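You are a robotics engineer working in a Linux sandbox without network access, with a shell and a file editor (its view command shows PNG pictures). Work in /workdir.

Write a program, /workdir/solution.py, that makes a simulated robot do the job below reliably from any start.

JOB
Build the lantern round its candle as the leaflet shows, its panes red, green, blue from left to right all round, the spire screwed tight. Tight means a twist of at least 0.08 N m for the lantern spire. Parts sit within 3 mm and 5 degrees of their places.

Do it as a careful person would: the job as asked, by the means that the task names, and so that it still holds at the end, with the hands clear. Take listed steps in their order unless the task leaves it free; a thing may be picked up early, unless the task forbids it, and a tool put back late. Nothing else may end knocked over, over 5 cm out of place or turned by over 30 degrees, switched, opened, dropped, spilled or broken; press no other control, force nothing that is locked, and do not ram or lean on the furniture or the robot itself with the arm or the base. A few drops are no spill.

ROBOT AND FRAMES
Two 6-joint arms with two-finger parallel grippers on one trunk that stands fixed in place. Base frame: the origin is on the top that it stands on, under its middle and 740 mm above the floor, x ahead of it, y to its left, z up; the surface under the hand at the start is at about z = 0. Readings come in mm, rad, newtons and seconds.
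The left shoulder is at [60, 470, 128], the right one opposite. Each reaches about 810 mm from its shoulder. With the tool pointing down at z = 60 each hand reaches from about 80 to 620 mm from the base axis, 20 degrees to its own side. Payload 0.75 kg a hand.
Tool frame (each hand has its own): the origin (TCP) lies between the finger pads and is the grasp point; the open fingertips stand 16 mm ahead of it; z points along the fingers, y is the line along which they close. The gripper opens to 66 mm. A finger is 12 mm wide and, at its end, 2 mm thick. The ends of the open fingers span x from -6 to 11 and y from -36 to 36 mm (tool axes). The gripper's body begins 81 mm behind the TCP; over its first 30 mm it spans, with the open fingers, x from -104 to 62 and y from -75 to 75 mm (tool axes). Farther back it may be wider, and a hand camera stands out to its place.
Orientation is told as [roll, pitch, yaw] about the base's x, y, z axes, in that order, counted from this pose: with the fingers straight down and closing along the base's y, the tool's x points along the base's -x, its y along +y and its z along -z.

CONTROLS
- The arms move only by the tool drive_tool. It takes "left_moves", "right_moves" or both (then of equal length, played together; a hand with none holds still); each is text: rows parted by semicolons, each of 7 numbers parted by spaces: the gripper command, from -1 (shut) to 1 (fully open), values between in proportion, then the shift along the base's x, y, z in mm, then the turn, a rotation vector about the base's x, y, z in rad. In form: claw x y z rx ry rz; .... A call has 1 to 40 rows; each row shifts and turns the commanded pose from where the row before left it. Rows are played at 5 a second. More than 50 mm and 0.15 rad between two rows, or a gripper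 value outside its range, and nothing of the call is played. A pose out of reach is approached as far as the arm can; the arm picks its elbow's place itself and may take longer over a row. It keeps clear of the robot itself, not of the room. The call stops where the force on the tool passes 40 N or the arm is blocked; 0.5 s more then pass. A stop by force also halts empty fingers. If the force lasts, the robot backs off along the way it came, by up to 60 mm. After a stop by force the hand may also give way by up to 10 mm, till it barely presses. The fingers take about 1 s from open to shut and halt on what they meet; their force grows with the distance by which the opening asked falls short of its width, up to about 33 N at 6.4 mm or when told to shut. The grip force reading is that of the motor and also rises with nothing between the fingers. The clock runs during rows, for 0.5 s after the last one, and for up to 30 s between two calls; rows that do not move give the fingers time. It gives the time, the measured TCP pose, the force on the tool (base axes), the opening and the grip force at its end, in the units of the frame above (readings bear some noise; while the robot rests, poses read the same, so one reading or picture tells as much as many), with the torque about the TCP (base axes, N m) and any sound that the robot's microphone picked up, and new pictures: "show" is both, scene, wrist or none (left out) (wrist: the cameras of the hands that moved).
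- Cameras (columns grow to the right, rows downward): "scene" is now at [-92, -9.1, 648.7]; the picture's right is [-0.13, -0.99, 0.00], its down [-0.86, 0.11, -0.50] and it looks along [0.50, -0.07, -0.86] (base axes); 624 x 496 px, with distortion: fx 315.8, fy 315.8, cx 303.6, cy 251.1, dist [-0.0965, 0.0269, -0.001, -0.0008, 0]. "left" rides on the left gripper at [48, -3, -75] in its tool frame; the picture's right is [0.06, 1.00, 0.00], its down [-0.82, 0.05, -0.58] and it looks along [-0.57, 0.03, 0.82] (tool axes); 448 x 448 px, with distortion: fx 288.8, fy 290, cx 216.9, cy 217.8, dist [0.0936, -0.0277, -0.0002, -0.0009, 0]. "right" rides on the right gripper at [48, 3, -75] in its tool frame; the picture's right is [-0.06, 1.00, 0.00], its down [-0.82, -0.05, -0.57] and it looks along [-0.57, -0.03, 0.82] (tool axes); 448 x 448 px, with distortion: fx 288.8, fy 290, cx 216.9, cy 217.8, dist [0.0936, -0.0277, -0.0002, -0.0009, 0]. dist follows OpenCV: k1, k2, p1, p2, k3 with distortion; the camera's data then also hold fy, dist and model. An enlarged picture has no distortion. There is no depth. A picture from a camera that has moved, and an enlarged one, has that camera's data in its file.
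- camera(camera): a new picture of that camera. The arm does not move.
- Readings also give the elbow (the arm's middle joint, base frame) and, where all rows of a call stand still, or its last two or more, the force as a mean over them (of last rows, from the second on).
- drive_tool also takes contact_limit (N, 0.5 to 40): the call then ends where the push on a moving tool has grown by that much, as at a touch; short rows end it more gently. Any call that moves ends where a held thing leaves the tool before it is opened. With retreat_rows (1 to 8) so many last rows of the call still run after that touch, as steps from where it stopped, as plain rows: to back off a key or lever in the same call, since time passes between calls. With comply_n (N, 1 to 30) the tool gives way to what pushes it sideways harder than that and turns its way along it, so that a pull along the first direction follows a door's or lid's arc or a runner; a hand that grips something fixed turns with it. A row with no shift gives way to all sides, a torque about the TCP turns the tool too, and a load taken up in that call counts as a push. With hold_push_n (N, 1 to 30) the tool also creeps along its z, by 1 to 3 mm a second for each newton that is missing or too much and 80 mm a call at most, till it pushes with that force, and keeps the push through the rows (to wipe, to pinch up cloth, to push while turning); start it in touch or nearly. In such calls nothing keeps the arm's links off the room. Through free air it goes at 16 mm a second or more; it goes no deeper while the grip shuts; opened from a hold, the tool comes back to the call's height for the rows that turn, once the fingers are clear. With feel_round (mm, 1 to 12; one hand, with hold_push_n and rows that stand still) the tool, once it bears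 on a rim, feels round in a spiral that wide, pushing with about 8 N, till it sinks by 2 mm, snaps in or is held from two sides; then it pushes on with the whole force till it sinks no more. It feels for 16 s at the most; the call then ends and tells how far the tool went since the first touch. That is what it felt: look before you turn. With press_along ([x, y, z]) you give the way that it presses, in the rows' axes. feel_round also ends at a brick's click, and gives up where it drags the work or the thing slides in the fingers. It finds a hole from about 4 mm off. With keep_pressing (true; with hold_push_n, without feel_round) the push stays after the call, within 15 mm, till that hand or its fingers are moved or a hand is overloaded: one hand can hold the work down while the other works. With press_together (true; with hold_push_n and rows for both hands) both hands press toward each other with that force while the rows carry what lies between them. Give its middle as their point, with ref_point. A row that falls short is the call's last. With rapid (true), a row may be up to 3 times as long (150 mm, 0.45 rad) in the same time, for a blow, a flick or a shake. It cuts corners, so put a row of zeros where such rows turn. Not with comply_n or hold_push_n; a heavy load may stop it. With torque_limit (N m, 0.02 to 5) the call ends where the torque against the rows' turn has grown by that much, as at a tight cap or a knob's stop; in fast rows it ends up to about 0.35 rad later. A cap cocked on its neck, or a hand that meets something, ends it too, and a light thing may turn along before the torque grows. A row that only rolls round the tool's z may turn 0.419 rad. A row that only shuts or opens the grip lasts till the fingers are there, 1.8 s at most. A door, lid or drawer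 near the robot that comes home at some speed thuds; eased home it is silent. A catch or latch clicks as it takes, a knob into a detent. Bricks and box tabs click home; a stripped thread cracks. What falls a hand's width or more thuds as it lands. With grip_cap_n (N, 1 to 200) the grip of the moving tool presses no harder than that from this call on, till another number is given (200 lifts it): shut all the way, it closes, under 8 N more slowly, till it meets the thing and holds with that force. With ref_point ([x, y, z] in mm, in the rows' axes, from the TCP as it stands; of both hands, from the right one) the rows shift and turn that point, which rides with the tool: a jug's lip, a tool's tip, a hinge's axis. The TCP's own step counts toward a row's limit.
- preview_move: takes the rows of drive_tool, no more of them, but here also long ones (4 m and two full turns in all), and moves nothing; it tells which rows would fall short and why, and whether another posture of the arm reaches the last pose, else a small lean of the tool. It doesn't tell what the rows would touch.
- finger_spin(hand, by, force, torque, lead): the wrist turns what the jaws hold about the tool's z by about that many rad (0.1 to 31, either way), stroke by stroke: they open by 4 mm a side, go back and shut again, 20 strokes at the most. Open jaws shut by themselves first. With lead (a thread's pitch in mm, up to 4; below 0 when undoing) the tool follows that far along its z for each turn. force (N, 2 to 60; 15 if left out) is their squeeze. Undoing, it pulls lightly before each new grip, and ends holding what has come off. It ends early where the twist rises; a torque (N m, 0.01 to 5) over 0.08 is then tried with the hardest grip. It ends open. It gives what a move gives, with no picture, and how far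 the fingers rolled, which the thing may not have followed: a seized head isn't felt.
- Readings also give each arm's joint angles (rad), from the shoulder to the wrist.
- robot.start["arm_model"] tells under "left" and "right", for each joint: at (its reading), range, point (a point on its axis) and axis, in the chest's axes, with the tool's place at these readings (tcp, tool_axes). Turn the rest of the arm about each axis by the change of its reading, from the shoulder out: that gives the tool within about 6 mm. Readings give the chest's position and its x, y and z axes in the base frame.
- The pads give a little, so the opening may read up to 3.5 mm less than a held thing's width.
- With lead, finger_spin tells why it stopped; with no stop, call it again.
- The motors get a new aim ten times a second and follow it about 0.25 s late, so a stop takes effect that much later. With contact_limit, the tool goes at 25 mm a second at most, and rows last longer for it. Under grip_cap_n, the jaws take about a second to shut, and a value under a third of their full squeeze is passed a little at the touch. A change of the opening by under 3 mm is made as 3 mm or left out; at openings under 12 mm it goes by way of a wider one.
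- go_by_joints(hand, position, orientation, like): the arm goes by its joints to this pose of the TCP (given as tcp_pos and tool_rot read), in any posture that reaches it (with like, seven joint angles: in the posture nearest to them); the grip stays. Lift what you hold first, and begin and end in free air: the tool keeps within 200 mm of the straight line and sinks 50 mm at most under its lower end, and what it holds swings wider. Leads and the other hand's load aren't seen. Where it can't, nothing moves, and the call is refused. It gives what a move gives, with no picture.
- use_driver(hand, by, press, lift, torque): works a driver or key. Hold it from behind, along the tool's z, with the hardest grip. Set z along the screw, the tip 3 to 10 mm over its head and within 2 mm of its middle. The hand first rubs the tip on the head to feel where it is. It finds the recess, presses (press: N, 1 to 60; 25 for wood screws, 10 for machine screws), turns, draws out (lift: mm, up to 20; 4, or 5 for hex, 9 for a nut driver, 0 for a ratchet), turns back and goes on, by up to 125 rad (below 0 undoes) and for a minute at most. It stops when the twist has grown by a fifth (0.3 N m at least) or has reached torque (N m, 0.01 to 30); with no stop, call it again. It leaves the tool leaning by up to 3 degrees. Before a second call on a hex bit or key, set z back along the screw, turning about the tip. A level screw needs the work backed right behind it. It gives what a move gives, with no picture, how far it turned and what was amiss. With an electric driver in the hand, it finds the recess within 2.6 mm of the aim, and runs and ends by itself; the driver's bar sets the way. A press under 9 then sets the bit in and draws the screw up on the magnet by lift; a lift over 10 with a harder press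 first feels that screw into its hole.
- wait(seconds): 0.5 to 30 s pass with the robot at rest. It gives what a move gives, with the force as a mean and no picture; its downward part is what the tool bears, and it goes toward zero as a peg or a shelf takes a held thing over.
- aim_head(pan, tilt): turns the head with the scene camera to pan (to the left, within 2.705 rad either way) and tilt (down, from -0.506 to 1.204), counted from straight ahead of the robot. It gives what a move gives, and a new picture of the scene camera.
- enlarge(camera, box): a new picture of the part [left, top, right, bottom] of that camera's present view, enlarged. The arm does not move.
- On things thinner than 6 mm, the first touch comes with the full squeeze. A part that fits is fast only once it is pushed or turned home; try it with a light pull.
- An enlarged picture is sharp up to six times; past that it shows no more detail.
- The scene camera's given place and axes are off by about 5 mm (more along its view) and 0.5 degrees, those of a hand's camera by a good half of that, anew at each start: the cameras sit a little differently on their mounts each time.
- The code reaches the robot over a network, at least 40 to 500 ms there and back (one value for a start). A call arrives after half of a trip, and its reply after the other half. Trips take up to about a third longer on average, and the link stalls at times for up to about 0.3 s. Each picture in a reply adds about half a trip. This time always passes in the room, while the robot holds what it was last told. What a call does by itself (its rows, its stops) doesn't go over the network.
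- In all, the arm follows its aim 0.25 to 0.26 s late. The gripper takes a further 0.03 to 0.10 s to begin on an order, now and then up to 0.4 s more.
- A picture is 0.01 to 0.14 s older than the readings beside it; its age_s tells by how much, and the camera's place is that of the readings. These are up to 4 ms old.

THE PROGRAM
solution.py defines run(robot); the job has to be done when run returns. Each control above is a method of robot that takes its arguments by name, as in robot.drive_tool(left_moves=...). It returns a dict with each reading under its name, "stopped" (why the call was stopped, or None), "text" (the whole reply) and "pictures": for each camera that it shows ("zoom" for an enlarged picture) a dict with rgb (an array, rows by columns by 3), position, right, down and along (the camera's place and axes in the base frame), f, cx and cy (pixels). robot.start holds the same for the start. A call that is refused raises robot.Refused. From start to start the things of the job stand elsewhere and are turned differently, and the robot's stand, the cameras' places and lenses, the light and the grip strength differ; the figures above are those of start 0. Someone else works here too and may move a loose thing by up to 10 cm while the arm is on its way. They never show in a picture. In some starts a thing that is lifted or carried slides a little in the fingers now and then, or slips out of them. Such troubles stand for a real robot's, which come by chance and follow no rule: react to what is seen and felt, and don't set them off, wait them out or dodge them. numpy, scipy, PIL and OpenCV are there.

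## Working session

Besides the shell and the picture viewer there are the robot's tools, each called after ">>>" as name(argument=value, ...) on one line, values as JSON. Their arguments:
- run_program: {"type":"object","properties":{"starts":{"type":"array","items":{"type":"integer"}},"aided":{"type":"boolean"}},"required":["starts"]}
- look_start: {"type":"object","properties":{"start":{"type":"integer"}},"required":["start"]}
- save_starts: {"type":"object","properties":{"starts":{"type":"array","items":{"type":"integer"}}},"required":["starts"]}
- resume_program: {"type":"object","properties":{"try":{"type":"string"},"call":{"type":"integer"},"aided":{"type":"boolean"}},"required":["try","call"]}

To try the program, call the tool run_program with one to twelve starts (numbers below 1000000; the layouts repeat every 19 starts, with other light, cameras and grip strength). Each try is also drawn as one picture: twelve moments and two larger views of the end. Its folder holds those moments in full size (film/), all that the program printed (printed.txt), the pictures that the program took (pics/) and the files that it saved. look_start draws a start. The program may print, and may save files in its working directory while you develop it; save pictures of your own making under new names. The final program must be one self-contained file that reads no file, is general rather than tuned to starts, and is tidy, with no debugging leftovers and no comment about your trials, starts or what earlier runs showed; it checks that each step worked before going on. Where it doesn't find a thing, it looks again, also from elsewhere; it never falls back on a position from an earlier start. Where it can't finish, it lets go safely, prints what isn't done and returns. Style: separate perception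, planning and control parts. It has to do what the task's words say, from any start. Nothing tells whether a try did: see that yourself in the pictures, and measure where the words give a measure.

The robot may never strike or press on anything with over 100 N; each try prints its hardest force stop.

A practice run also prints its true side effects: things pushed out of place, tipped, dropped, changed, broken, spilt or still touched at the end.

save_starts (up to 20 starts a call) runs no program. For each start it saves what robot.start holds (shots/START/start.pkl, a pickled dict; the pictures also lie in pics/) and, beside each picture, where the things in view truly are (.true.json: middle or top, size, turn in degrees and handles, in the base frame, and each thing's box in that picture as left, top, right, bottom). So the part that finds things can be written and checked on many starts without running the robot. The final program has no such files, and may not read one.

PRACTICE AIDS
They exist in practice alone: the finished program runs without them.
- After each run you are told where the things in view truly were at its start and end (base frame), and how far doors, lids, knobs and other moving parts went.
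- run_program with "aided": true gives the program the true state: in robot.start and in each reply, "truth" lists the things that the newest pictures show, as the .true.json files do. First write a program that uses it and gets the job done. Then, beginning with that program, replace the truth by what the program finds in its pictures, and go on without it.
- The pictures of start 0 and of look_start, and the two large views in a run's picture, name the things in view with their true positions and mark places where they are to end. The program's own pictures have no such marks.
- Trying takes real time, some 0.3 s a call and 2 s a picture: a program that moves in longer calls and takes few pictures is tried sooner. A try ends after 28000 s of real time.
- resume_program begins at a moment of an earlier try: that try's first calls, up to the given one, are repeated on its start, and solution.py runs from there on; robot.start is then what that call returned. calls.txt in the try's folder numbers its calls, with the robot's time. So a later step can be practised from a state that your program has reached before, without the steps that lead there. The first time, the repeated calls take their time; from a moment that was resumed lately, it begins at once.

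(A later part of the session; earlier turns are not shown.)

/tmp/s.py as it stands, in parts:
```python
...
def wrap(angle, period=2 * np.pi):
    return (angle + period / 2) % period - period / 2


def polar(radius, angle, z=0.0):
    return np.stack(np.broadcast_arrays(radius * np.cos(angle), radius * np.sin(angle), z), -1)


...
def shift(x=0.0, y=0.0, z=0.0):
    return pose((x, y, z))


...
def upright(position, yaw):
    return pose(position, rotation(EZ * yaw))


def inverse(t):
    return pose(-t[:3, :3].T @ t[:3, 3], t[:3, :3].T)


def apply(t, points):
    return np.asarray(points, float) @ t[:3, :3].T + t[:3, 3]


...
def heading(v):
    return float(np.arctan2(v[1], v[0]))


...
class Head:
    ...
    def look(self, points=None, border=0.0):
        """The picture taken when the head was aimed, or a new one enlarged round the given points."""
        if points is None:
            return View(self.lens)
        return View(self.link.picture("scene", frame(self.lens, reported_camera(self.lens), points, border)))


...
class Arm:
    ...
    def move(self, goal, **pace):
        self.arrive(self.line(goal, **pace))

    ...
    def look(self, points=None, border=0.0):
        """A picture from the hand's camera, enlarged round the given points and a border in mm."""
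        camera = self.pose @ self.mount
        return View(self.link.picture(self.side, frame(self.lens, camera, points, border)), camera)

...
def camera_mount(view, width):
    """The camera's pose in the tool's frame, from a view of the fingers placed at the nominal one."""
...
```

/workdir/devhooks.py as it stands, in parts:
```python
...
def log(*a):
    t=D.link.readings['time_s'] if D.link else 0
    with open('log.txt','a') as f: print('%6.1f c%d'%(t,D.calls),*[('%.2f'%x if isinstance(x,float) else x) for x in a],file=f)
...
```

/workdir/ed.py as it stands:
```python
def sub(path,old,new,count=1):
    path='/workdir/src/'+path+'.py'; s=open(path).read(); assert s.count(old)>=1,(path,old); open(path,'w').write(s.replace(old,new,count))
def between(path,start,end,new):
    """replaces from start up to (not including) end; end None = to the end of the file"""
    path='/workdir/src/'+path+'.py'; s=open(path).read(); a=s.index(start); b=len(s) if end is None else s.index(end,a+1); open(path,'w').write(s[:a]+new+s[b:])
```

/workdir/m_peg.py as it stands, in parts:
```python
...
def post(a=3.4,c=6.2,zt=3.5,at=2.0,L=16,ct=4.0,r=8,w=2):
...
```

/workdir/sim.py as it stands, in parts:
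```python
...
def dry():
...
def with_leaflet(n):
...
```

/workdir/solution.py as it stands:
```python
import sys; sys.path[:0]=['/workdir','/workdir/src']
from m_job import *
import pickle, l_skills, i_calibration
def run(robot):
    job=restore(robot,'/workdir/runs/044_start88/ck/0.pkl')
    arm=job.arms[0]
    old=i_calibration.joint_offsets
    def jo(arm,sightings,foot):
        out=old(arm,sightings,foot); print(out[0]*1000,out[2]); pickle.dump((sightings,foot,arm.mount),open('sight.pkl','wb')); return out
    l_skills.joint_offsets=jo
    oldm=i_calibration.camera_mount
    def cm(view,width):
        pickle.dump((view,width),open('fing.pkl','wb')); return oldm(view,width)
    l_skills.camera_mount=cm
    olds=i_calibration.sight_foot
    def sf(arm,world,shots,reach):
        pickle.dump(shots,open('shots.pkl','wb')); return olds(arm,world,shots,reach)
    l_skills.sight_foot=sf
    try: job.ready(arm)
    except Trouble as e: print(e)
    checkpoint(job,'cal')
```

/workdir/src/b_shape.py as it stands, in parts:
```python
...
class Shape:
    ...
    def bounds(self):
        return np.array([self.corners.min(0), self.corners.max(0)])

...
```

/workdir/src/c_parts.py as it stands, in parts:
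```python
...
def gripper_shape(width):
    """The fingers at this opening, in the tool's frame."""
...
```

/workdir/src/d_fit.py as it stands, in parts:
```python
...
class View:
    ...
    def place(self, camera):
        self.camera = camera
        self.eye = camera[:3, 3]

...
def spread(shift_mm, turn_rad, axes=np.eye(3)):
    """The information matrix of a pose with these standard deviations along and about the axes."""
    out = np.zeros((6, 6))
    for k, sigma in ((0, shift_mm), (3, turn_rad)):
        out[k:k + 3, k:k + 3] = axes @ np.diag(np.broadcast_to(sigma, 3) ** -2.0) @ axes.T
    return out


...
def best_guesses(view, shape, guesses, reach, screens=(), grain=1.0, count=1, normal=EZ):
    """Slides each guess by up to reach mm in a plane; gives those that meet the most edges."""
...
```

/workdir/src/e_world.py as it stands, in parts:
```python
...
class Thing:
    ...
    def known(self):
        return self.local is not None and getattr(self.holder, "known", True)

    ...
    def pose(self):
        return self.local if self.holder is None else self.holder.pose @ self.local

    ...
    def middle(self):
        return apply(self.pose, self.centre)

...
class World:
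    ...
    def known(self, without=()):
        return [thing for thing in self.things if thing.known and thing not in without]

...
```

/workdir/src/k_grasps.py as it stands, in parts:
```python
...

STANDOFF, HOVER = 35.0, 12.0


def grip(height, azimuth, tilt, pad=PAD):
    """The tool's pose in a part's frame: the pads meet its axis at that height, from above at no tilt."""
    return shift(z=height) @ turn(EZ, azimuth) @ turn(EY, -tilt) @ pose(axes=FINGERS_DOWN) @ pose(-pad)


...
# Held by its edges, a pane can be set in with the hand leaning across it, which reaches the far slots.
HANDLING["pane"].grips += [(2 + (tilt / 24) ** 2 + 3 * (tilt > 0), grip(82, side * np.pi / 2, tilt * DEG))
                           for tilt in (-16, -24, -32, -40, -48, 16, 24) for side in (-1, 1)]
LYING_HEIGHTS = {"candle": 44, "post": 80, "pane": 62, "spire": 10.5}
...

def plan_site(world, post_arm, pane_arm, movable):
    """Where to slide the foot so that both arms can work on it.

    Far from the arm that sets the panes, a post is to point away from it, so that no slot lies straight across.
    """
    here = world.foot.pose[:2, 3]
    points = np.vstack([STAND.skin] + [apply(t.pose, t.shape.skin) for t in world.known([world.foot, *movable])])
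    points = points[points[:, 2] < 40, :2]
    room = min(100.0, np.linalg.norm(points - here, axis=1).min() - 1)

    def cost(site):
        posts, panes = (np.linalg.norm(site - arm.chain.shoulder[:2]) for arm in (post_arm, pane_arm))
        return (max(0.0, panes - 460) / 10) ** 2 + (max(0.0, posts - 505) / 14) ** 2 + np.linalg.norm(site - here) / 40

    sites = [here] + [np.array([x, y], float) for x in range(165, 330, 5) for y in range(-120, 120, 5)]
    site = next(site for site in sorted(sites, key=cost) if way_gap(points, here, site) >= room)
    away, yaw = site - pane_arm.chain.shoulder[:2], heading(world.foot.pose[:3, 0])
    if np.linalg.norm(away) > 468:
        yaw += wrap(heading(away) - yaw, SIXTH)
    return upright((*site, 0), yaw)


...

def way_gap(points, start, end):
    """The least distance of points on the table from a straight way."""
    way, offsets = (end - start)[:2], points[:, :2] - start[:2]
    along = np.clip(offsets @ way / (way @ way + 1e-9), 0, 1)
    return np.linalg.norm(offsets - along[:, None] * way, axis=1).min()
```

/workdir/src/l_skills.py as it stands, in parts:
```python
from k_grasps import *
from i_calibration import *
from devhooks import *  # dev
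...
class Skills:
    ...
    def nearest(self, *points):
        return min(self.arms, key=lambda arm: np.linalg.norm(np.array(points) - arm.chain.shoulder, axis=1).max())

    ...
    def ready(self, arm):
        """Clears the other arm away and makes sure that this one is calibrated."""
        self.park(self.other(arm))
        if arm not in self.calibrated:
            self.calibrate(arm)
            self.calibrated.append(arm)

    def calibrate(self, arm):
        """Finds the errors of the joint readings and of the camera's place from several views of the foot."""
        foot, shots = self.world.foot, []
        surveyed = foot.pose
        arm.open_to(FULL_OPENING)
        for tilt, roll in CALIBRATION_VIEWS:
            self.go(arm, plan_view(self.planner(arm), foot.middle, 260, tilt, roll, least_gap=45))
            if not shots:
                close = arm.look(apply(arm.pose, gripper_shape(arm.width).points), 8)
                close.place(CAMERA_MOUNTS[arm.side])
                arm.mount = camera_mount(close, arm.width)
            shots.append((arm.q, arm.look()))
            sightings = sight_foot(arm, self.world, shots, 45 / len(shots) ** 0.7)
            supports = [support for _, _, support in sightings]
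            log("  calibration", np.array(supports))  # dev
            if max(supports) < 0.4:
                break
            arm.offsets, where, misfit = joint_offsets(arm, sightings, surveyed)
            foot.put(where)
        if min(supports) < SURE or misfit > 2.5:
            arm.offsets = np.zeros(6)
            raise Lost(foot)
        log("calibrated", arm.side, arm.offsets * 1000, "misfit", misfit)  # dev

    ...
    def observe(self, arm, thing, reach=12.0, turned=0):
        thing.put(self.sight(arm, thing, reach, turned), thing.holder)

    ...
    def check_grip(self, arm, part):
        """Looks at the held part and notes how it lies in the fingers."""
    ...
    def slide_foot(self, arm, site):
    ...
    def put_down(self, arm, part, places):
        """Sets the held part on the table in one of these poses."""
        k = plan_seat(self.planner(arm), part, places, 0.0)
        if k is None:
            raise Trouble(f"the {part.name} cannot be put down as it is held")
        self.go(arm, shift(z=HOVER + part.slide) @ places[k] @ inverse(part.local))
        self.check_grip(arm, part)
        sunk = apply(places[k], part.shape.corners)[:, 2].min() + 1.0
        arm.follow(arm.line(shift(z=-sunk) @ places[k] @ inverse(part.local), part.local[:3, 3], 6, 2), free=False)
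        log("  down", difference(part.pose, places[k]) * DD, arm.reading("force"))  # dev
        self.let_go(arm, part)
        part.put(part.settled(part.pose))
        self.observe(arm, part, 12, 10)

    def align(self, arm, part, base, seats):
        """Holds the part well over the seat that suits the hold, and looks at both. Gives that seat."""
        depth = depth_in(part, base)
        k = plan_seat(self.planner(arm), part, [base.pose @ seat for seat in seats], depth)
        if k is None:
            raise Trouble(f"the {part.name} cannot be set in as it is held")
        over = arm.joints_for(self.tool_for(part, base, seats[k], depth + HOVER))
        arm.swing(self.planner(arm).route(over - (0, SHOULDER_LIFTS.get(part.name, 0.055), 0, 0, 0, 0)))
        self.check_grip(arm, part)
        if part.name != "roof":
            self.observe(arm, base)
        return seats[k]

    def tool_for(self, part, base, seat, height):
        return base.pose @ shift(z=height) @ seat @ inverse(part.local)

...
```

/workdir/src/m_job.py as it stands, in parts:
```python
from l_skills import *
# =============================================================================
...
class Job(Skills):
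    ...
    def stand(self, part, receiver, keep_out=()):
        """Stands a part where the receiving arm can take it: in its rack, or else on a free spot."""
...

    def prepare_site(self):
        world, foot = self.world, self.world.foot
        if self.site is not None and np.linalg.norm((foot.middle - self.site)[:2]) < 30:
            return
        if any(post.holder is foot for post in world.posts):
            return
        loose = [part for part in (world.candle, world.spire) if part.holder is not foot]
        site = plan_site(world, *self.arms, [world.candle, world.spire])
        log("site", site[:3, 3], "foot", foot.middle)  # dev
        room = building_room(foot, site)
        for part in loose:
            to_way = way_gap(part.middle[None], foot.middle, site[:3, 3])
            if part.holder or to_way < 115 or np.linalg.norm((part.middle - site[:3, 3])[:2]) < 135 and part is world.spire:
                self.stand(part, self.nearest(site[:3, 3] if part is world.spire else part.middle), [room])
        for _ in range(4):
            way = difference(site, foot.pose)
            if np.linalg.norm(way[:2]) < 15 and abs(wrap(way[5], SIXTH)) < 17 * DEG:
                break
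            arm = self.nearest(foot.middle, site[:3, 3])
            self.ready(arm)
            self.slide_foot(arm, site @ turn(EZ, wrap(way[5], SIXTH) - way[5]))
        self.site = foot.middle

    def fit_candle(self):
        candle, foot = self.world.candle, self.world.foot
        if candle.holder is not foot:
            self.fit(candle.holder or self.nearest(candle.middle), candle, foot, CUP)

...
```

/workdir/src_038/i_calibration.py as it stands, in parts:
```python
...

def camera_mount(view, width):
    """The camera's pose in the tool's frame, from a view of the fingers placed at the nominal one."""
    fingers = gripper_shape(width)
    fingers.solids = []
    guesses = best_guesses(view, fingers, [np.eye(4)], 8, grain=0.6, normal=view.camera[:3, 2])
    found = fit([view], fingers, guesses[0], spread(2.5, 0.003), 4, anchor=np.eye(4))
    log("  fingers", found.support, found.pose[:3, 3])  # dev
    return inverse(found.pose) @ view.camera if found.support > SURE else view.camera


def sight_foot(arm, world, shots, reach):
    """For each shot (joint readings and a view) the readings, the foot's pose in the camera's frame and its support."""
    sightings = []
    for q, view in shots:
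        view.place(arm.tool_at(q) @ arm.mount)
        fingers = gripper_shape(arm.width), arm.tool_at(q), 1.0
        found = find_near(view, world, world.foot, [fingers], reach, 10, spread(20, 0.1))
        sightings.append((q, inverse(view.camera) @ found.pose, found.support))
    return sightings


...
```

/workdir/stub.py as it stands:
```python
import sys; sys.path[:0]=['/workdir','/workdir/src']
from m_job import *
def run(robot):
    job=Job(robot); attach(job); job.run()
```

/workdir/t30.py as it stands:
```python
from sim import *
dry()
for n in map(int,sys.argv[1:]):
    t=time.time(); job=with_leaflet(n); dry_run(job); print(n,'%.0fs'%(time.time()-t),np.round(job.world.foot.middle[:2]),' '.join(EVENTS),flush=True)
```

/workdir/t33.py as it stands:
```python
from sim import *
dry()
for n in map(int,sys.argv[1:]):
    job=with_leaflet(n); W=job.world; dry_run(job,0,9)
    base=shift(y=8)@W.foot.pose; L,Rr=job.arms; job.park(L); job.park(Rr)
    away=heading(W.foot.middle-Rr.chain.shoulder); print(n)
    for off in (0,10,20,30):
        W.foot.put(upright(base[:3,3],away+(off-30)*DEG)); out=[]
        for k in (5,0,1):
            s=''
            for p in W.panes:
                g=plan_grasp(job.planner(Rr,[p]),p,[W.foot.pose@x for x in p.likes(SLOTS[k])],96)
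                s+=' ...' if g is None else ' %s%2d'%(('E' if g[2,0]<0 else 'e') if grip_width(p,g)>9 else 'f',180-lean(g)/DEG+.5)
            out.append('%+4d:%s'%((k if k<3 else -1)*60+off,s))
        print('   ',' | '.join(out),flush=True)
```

View /workdir/view/a.png

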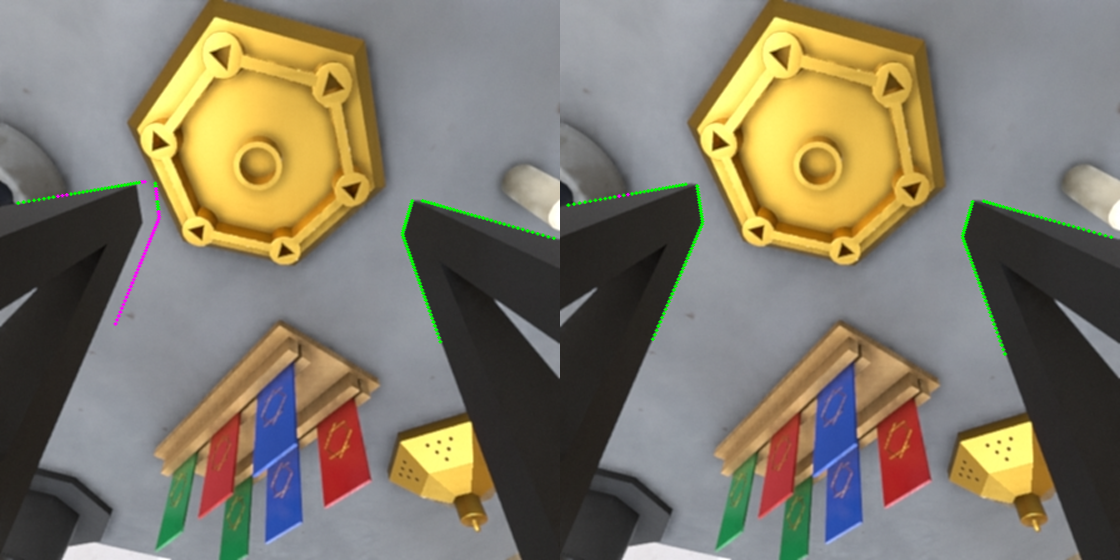

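```bash
cd /workdir && cp -r src src_044 && python - <<'EOF'
from ed import *
between('i_calibration','def camera_mount','def sight_foot','''def camera_mount(view, width):
    """The camera's pose in the tool's frame and its support, from a view of the fingers placed at the nominal one."""
    fingers, along = gripper_shape(width), view.camera[:3, 2]
    fingers.solids = []
    guesses = best_guesses(view, fingers, [pose(depth * along) for depth in np.arange(-10.5, 11, 1.5)], 12,
                           grain=0.6, count=3, normal=along)
    fits = [fit([view], fingers, guess, spread(3.0, 0.003), 2, anchor=np.eye(4)) for guess in guesses]
    found = max(fits, key=lambda found: found.support)
    log("  fingers", found.support, found.pose[:3, 3])  # dev
    return inverse(found.pose) @ view.camera, found.support


''')
sub('l_skills','''        foot, shots = self.world.foot, []
''','''        foot, shots, certainty = self.world.foot, [], SURE
''')
sub('l_skills','''            if not shots:
                close = arm.look(apply(arm.pose, gripper_shape(arm.width).points), 8)
                close.place(CAMERA_MOUNTS[arm.side])
                arm.mount = camera_mount(close, arm.width)
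''','''            if certainty < 0.9:
                close = arm.look(apply(arm.pose, gripper_shape(arm.width).points), 10)
                close.place(CAMERA_MOUNTS[arm.side])
                mount, support = camera_mount(close, arm.width)
                if support > certainty:
                    arm.mount, certainty = mount, support
''')
sub('k_grasps','''HANDLING["pane"].grips += [(2 + (tilt / 24) ** 2 + 3 * (tilt > 0), grip(82, side * np.pi / 2, tilt * DEG))
                           for tilt in (-16, -24, -32, -40, -48, 16, 24) for side in (-1, 1)]''',
'''# It leans so that the camera faces the pane.
HANDLING["pane"].grips += [(2 + (tilt / 18) ** 3, grip(82, side * np.pi / 2, tilt * DEG))
                           for tilt in (12, 18, 24, 30) for side in (-1, 1)]''')
sub('l_skills','''        self.check_grip(arm, part)
        if part.name != "roof":
            self.observe(arm, base)
''','''        self.check_grip(arm, part)
        mouth = apply(inverse(arm.pose) @ base.pose @ seats[k], depth * EZ)
        if mouth[0] > 0.9 * arm.mount[0, 3]:
            arm.move(self.tool_for(part, base, seats[k], depth + HOVER), fastest=12)
        if part.name != "roof":
            self.observe(arm, base)
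''')
sub('l_skills','''        """Holds the part well over the seat that suits the hold, and looks at both. Gives that seat."""''',
'''        """Holds the part over the seat that suits the hold, low enough to see both, and looks. Gives that seat."""''')
EOF
cat ed.py; awk '/633.7 c329/{f=1} f' runs/044_start86/log.txt | head -120 | cut -c1-170 | grep -v "place pane"
```

```text
def sub(path,old,new,count=1):
    path='/workdir/src/'+path+'.py'; s=open(path).read(); assert s.count(old)>=1,(path,old); open(path,'w').write(s.replace(old,new,count))
def between(path,start,end,new):
    """replaces from start up to (not including) end; end None = to the end of the file"""
    path='/workdir/src/'+path+'.py'; s=open(path).read(); a=s.index(start); b=len(s) if end is None else s.index(end,a+1); open(path,'w').write(s[:a]+new+s[b:])
 633.7 c329   lower 11.00 [ 0.62 -1.34 14.91] [-1.3 -0.5 12.7]
 637.9 c333 [97] held pane sup 1.00 n 217 [-1.83  0.09  0.12  0.11  1.56  0.06]
 637.9 c333   colour green [0.   0.92 0.  ]
 637.9 c334 [98] pane rack sup 0.75 n 509 [ 0.39 -1.46 -0.69 -0.5  -0.2  -0.33]
 640.8 c335   over [-0.99 -0.09 26.34]
 642.9 c336   lower 11.00 [-1.07 -0.2   9.44] [-0.8  2.7  2. ]
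 644.1 c337   lower 5.50 [-2.24 -0.5   4.81] [ 1.  -2.3  1.8]
 644.1 c338 [99] held pane sup 1.00 n 165 [ 0.11 -0.05  0.02 -0.   -0.09 -0.03]
 644.1 c338   colour green [0.   0.89 0.  ]
 644.1 c338   seen [-2.27 -0.61  4.83]
 646.3 c339   lower -1.00 [-1.38  0.06 -1.49] [-0.2  1.4  2.2]
 649.2 c342 [100] pane sup 1.00 n 181 [ 0.34 -1.22 -1.99 -0.06 -0.97 -0.29]
 649.2 c342   seated [ 0.34 -1.22 -1.99]
 654.9 c345 [101] pane rack sup 0.78 n 1200 [ 1.48  2.15 -1.08  0.58 -1.23  0.42]
 658.3 c346 at pane [-0.75  1.56  0.51  0.08  0.07 -0.11] tilt 23.76
 660.0 c347 width 50.70
 668.5 c351 [102] held pane sup 0.97 n 194 [-3.23 -3.92  1.89 -2.18  2.56  0.01]
 668.5 c351   colour green [0.   0.99 0.  ]
 668.5 c352 [103] foot sup 0.92 n 1629 [-1.93 -1.84  0.12 -0.05  0.13 -0.78]
 671.9 c353   over [  0.9   -0.08 104.61]
 673.9 c354   lower 89.00 [-0.25 -0.77 90.86] [ 1.8 10.3  2.8]
 675.4 c355   lower 83.50 [ 0.45 -1.13 84.27] [0.7 2.  2.4]
 675.4 c356 [104] held pane sup 0.97 n 173 [ 0.45 -0.37 -1.38  0.5   0.54 -0.04]
 675.4 c356   colour green [0.   0.99 0.  ]
 675.4 c356   seen [-0.13 -1.15 82.89]
 678.9 c357   lower 29.00 [-0.07  0.4  28.06] [ 1.  -2.6  0.2]
 681.8 c360 [105] pane sup 0.52 n 30 [ 1.03  0.98 -0.25 -0.01 -0.   -0.22]
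 681.8 c360 TROUBLE the pane is not where it was
 681.8 c360   from sight < insert < fit < fit_pane < <lambda>
 697.8 c367 [106] foot sup 0.86 n 1813 [ 3.88  2.84 -0.03 -0.03 -0.13  1.21]
 704.8 c371 [112] foot sup 0.87 n 1855 [-2.06 -0.2  -0.21  0.23  0.02 -0.37]
 713.8 c376 [118] search pane [0.88 0.   0.88 0.   0.66] sup 0.64 n 0 
 713.8 c377 [119] search pane [0.88 0.   0.88 0.   0.66] sup 0.64 n 0 
 713.8 c378 [120] search pane [0.88 0.   0.88 0.   0.66] sup 0.59 n 0 
 713.8 c379 [121] search pane [0.88 0.   0.88 0.   0.66] sup 0.00 n 0 
 713.8 c379 found pane [319.63 106.98   2.44] 90.17 
 713.8 c379 == slide in pane 2 (green)
 713.8 c379 lay out 4 [array([320.,   0.]), array([365.,   0.])]
 727.9 c382 [122] pane sup 1.00 n 144 [-4.89 -5.6  -1.72  1.49 -0.31  3.31]
 730.9 c383 at pane [-0.54 -1.44  1.   -0.21 -0.25  0.26] tilt 0.70
 732.8 c384 width 51.00
 738.4 c388 [123] held pane sup 1.00 n 125 [ 0.75  0.45 -0.36  0.7   0.04 -0.63]
 738.4 c388   colour green [0.   0.94 0.  ]
 741.5 c389   down [ 0.06 -1.76 -1.02 -0.12 -0.13  0.1 ] [-1.9  1.   5.9]
 744.3 c392 [124] pane sup 1.00 n 150 [-0.13 -0.   -1.61  0.04 -0.22 -0.08]
 758.2 c397 [125] pane sup 0.82 n 198 [-2.5  -6.26  1.05 -0.2  -0.95 -1.36]
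 761.3 c398 at pane [ 1.35 -0.16 -0.55 -0.29 -0.01  0.04] tilt 33.59
 763.3 c399 width 50.70
 776.4 c403 [126] held pane sup 0.85 n 184 [ 0.08 -0.25 -5.25 -0.41 -1.59 -0.4 ]
 776.4 c403   colour green [0.  0.9 0. ]
 776.4 c404 [127] pane rack sup 0.74 n 405 [-1.24  0.18  0.5   0.65 -0.42 -0.42]
 779.2 c405   over [ 0.22  0.13 25.8 ]
 781.3 c406   lower 11.00 [ 0.15 -0.09 10.84] [1.5 1.1 1.6]
 782.8 c407   lower 5.50 [ 0.61 -0.39  5.32] [1.9 0.6 2.1]
 782.8 c408 [128] held pane sup 0.81 n 132 [-0.37  0.23  0.24  0.13  0.28  0.64]
 782.8 c408   colour green [0.  0.8 0. ]
 782.8 c408   seen [ 0.43 -0.79  5.56]
 784.9 c409   lower -1.00 [ 0.26 -1.39 -0.15] [1.3 0.1 3.8]
 787.8 c412 [129] pane sup 0.79 n 153 [-0.94 -0.32  0.19 -0.29 -0.63  0.04]
 787.8 c412   seated [-0.94 -0.32  0.19]
 792.3 c415 [130] pane rack sup 0.73 n 783 [-0.48 -1.08 -0.41 -0.58 -0.52  0.24]
 795.8 c416 at pane [-0.04  0.53 -0.01  0.07 -0.12  0.12] tilt 23.12
 797.8 c417 width 50.70
 811.4 c421 [131] held pane sup 0.98 n 191 [-0.41  0.24 -0.5   0.32  0.39 -0.05]
 811.4 c421   colour green [0.   0.62 0.  ]
 811.4 c422 [132] foot sup 0.93 n 1599 [-1.58 -3.09  0.44 -0.27  0.19 -0.91]
 814.8 c423   over [  0.1    1.15 105.97]
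 816.0 c424   over [  0.42  -0.92 103.98]
 817.3 c425   over [ -0.22   0.58 102.59]
 819.1 c426   lower 89.00 [ 1.49 -0.19 90.19] [ 1.7 10.2  3.2]
 820.6 c427   lower 83.50 [ 0.63  0.06 85.01] [0.8 7.2 3.2]
 820.6 c428 [133] held pane sup 0.96 n 176 [-3.83 -4.18  1.77 -2.49  2.54 -0.05]
 820.6 c428   colour green [0.   0.99 0.  ]
 820.6 c428   seen [ 0.68  5.74 86.77]
 825.7 c432 [134] held pane sup 0.96 n 191 [-0.03  0.07 -0.31 -0.01 -0.03  0.  ]
 825.7 c432   colour green [0.   0.99 0.  ]
 825.7 c433 [135] foot sup 0.91 n 1570 [ 0.23  0.3  -0.01  0.03 -0.1   0.02]
 829.0 c434   over [  0.87  -0.48 105.33]
 831.1 c435   lower 89.00 [ 0.2   0.89 92.36] [ 1.8 10.4  3.4]
 832.8 c436   lower 83.50 [ 1.86 -0.16 84.76] [-0.2  3.1  3.7]
 832.8 c437 [136] held pane sup 0.97 n 174 [-0.14  0.09 -0.34  0.01  0.02 -0.03]
 832.8 c437   colour green [0.   0.99 0.  ]
 832.8 c437   seen [ 2.02 -0.13 84.42]
 836.2 c438   lower 29.00 [ 1.15  1.21 28.75] [-0.5  2.4  3.7]
 839.3 c441 [137] pane sup 0.47 n 28 [ 0.08  4.72 -0.01  0.   -0.   -0.1 ]
 839.3 c441 TROUBLE the pane is not where it was
 839.3 c441   from sight < insert < fit < fit_pane < <lambda>
 855.2 c448 [138] foot sup 0.81 n 1653 [ 3.24  2.71 -0.35  0.05 -0.06  0.89]
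 862.1 c452 [144] foot sup 0.87 n 1867 [-1.74 -0.15 -0.18  0.18 -0.02 -0.15]
 870.6 c457 [150] search pane [1.   1.   0.   0.26 0.46] sup 1.00 n 0 
 870.6 c457 found pane [184.43 217.69   1.76] 89.85 
 870.6 c457 == slide in pane 2 (green)
 870.6 c457 lay out 1 [array([320.,   0.])]
 884.0 c460 [151] pane sup 1.00 n 157 [-9.98 -6.57 -0.95 -0.4  -0.14  1.94]
 887.1 c461 at pane [ 0.42  0.07  1.03 -0.08 -0.19  0.03] tilt 0.47
 889.2 c462 width 50.70
 906.5 c466 [152] held pane sup 1.00 n 125 [-0.   -0.16 -1.07 -0.11 -0.55  0.21]
 906.5 c466   colour green [0.   0.93 0.  ]
 909.5 c467   down [ 0.75  0.52 -0.72  0.22 -0.01  0.08] [ 1.7 -1.5  5.3]
 912.3 c470 [153] pane sup 1.00 n 150 [-0.04  0.11 -1.61 -0.37 -0.41 -0.23]
```

```bash
cd /workdir && python - <<'EOF'
from ed import *
between('k_grasps','def plan_site','def way_gap','''def plan_slide(world, post_arm, pane_arm, movable):
    """The corners of the way on which to slide the foot to where both arms can work on it, and its turn there.

    Far from the arm that sets the panes, a post is to point away from it, so that no slot lies straight across.
    """
    here = world.foot.pose[:2, 3]
    points = np.vstack([STAND.skin] + [apply(t.pose, t.shape.skin) for t in world.known([world.foot, *movable])])
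    points = points[points[:, 2] < 40, :2]
    room = min(FOOT_ROOM, way_gap(points, here, here) - 1)

    def cost(site):
        posts, panes = (np.linalg.norm(site - arm.chain.shoulder[:2]) for arm in (post_arm, pane_arm))
        return (max(0.0, panes - 460) / 10) ** 2 + (max(0.0, posts - 505) / 14) ** 2 + np.linalg.norm(site - here) / 40

    grid = [np.array([x, y], float) for x in range(165, 330, 5) for y in range(-120, 200, 5)]
    sites = [here] * bool(room > FOOT_ROOM - 8) + [site for site in grid if way_gap(points, site, site) >= FOOT_ROOM]
    sites.sort(key=cost)
    direct = [site for site in sites if way_gap(points, here, site) >= room]
    way = [here, *direct[:1]]
    if direct and cost(direct[0]) > cost(sites[0]) + 8:
        stops = [stop for stop in direct if way_gap(points, stop, sites[0]) >= FOOT_ROOM]
        if stops:
            stop = min(stops, key=lambda stop: np.linalg.norm([stop - here, stop - sites[0]], axis=1).sum())
            way = [here, stop, sites[0]]
    away, yaw = way[-1] - pane_arm.chain.shoulder[:2], heading(world.foot.pose[:3, 0])
    return np.array(way), wrap(heading(away) - yaw, SIXTH) * (np.linalg.norm(away) > 468)


def building_room(way):
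    """Points round the foot's way and round the lantern that will stand at its end."""
    ring, way = polar(FOOT.bounds[1, 0], np.arange(24) * np.pi / 12), np.c_[way, np.zeros(len(way))]
    swept = [ring + place for start, end in zip(way, way[1:]) for place in np.linspace(start, end, 8)]
    return np.vstack([*swept, ring + way[-1] + POST_TOP * EZ])


''')
sub('k_grasps','STANDOFF, HOVER = 35.0, 12.0\n','STANDOFF, HOVER = 35.0, 12.0\nFOOT_ROOM = 100.0\n')
between('m_job','    def prepare_site','    def fit_candle','''    def prepare_site(self):
        world, foot = self.world, self.world.foot
        if self.site is not None and np.linalg.norm((foot.middle - self.site)[:2]) < 30:
            return
        if any(post.holder is foot for post in world.posts):
            return
        for _ in range(5):
            way, angle = plan_slide(world, *self.arms, [world.candle, world.spire])
            log("site", way.ravel(), angle / DEG)  # dev
            self.clear_way(way)
            if np.linalg.norm(way[-1] - way[0]) < 15 and abs(angle) < 14 * DEG:
                break
            arm = self.nearest(*np.c_[way[:2], (0, 0)])
            self.ready(arm)
            self.slide_foot(arm, upright((*way[1], 0), heading(foot.pose[:3, 0]) + angle))
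        self.site = foot.middle

    def clear_way(self, way):
        """Sets aside the loose parts that lie in the foot's way or would lie too near the lantern."""
        world, site = self.world, np.r_[way[-1], 0]
        for part in (world.candle, world.spire):
            in_way = any(way_gap(part.middle[None], start, end) < 115 for start, end in zip(way, way[1:]))
            too_near = part is world.spire and np.linalg.norm((part.middle - site)[:2]) < 135
            if part.holder is not world.foot and (part.holder or in_way or too_near):
                self.stand(part, self.nearest(site if part is world.spire else part.middle), [building_room(way)])

''')
EOF
cat > t37.py <<'EOF'
from sim import *
dry()
rng=np.random.default_rng(0)
for n in map(int,sys.argv[1:]):
    job=with_leaflet(n); W=job.world; P=W.foot.pose; out=[]
    pts=np.vstack([STAND.skin]+[apply(t.pose,t.shape.skin) for t in W.known([W.foot])]); pts=pts[pts[:,2]<40,:2]
    for k in range(12):
        for _ in range(100):
            a=rng.uniform(0,7); d=rng.uniform(40,100)*(k>0); W.foot.put(shift(d*np.cos(a),d*np.sin(a))@P)
            if way_gap(pts,W.foot.pose[:2,3],W.foot.pose[:2,3])>88 or k==0: break
        t=time.time(); way,ang=plan_slide(W,*job.arms,[W.candle,W.spire])
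        out.append('%d/%d'%(len(way)-1,np.linalg.norm(way[-1]-job.arms[1].chain.shoulder[:2])))
    print(n,' '.join(out),'%.2f s'%(time.time()-t),flush=True)
EOF
python t37.py 0 1 2 3 4 5 6 7 8 9 10 11 12 13 14 15 16 17 18
```

```text
0 1/462 1/460 1/462 1/462 1/460 1/460 1/460 1/460 1/460 1/462 1/462 1/462 0.52 s
1 1/462 1/462 1/458 1/462 1/459 1/459 1/460 1/462 1/462 1/462 1/460 1/462 0.47 s
2 1/530 1/530 1/530 1/530 1/530 2/530 1/530 1/530 1/530 1/530 1/530 1/530 0.48 s
3 1/462 1/462 1/462 1/462 1/460 1/462 1/460 1/460 1/460 1/460 1/462 1/460 0.56 s
4 1/462 1/462 1/460 1/462 1/462 1/463 1/462 1/462 1/462 1/462 1/461 1/462 0.61 s
5 1/483 1/483 1/483 1/483 1/483 1/506 1/483 1/483 1/483 1/483 1/483 1/490 0.54 s
6 1/460 1/462 1/457 1/462 1/462 1/462 1/458 1/459 1/457 1/462 1/458 1/462 0.64 s
7 1/462 1/462 1/462 1/462 1/462 1/462 1/462 1/462 1/462 1/462 1/462 1/466 0.56 s
8 1/460 1/459 1/462 1/458 1/462 1/457 1/460 1/459 1/460 1/460 1/458 1/458 0.49 s
9 1/501 2/501 1/501 1/501 1/501 1/501 1/501 1/501 1/501 1/501 1/501 2/501 0.47 s
10 1/496 2/496 2/496 1/500 2/496 1/496 1/496 1/496 1/500 1/496 1/496 2/496 0.63 s
11 1/459 1/460 1/460 1/457 1/460 1/459 1/457 1/460 1/457 1/460 1/457 1/460 0.51 s
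12 1/530 1/530 1/530 1/530 1/530 1/530 2/530 2/530 1/530 1/530 1/530 1/530 0.45 s
13 1/490 1/490 1/490 1/490 1/490 1/490 1/490 1/490 1/490 1/490 1/490 1/490 0.53 s
14 1/462 1/462 1/462 1/460 1/462 1/462 1/462 1/462 1/460 1/462 1/462 1/462 0.51 s
15 1/462 1/460 1/462 1/462 1/462 1/462 1/460 1/462 1/462 1/460 1/462 1/462 0.50 s
16 1/460 1/462 1/462 1/462 1/460 1/462 1/462 1/460 1/460 1/460 1/460 1/462 0.56 s
17 1/491 1/491 1/491 1/491 1/491 1/491 1/491 1/491 1/491 1/491 1/491 1/491 0.55 s
18 1/481 1/491 1/486 2/481 1/481 1/481 1/481 1/486 1/481 1/481 1/481 1/481 0.59 s
```

```bash
cd /workdir && python - <<'EOF'
from ed import *
sub('k_grasps','''    direct = [site for site in sites if way_gap(points, here, site) >= room]
    way = [here, *direct[:1]]
    if direct and cost(direct[0]) > cost(sites[0]) + 8:''','''    direct = [site for site in sites if way_gap(points, here, site) >= room] or [here]
    way = [here, direct[0]]
    if sites and cost(direct[0]) > cost(sites[0]) + 8:''')
EOF
sed -i 's/base=shift(y=8)@W.foot.pose/base=W.foot.pose/; s/for off in (0,10,20,30):/for off,dy in ((30,0),(16,0),(30,15),(16,15),(30,28)):/; s/W.foot.put(upright(base\[:3,3\],/W.foot.put(upright(base[:3,3]+(0,dy,0),/; s/for k in (5,0,1):/for k in (5,0):/' t33.py && python t33.py 2 12 9
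```

```text
2
     -30: E24 E24 E24 E24 E24 E24 |  +30: E24 E24 E24 E24 E24 E24
     -44: f24 f24 f24 f24 f24 f24 |  +16: E24 E24 E24 E24 E24 E24
     -30: E24 E24 E24 E24 E24 E24 |  +30: E24 E24 E24 E24 E24 E24
     -44: E30 f32 E30 E30 f32 E30 |  +16: E24 E24 E24 E24 E24 E24
     -30: E30 E30 E30 E30 E30 E30 |  +30: E30 E30 E30 E30 E30 E30
12
     -30: E24 E24 E24 E24 E24 E24 |  +30: E24 E24 E24 E24 E24 E24
     -44: f24 f24 f24 f24 f24 f24 |  +16: E24 E24 E24 E24 E24 E24
     -30: E24 E24 E24 E24 E24 E24 |  +30: E24 E24 E24 E24 E24 E24
     -44: E30 f32 E30 E30 f32 E30 |  +16: E24 E24 E24 E24 E24 E24
     -30: E30 E30 E30 E30 E30 E30 |  +30: E30 E30 E30 E30 E30 E30
9
     -30: f16 f16 f16 f16 f16 f16 |  +30: f16 f16 f16 f16 f16 f16
     -44: f16 f16 f16 f16 f16 f16 |  +16: E18 E18 E18 E18 E18 E18
     -30: f24 f24 f24 f24 f24 f24 |  +30: f24 f24 f24 f24 f24 f24
     -44: f16 f16 f16 f16 f16 f16 |  +16: E18 E18 E18 E18 E18 E18
     -30: E24 E24 E24 E24 E24 E24 |  +30: E24 E24 E24 E24 E24 E24
```

```bash
cd /workdir && cp stub.py solution.py && timeout 500 python t30.py 2 10 2>&1 | tail -5 | cut -c1-400
```

```text
2 53s [165.  50.] l:foot0 l:cand0 l:post0 l:post0 l:post0 l:post0 l:post0 l:post0 r:pane8 r:pane8 r:pane8 r:pane8 r:pane24 r:pane24 r:roof12 l:spir28 l:spir0
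10 59s [165.  15.] l:cand0 l:foot0 l:cand0 l:post10 l:post0 l:post10 l:post0 l:post0 l:post0 r:pane0 r:pane8 r:pane16 r:pane16 r:pane8 r:pane0 r:roof12 l:spir28 l:spir0
```

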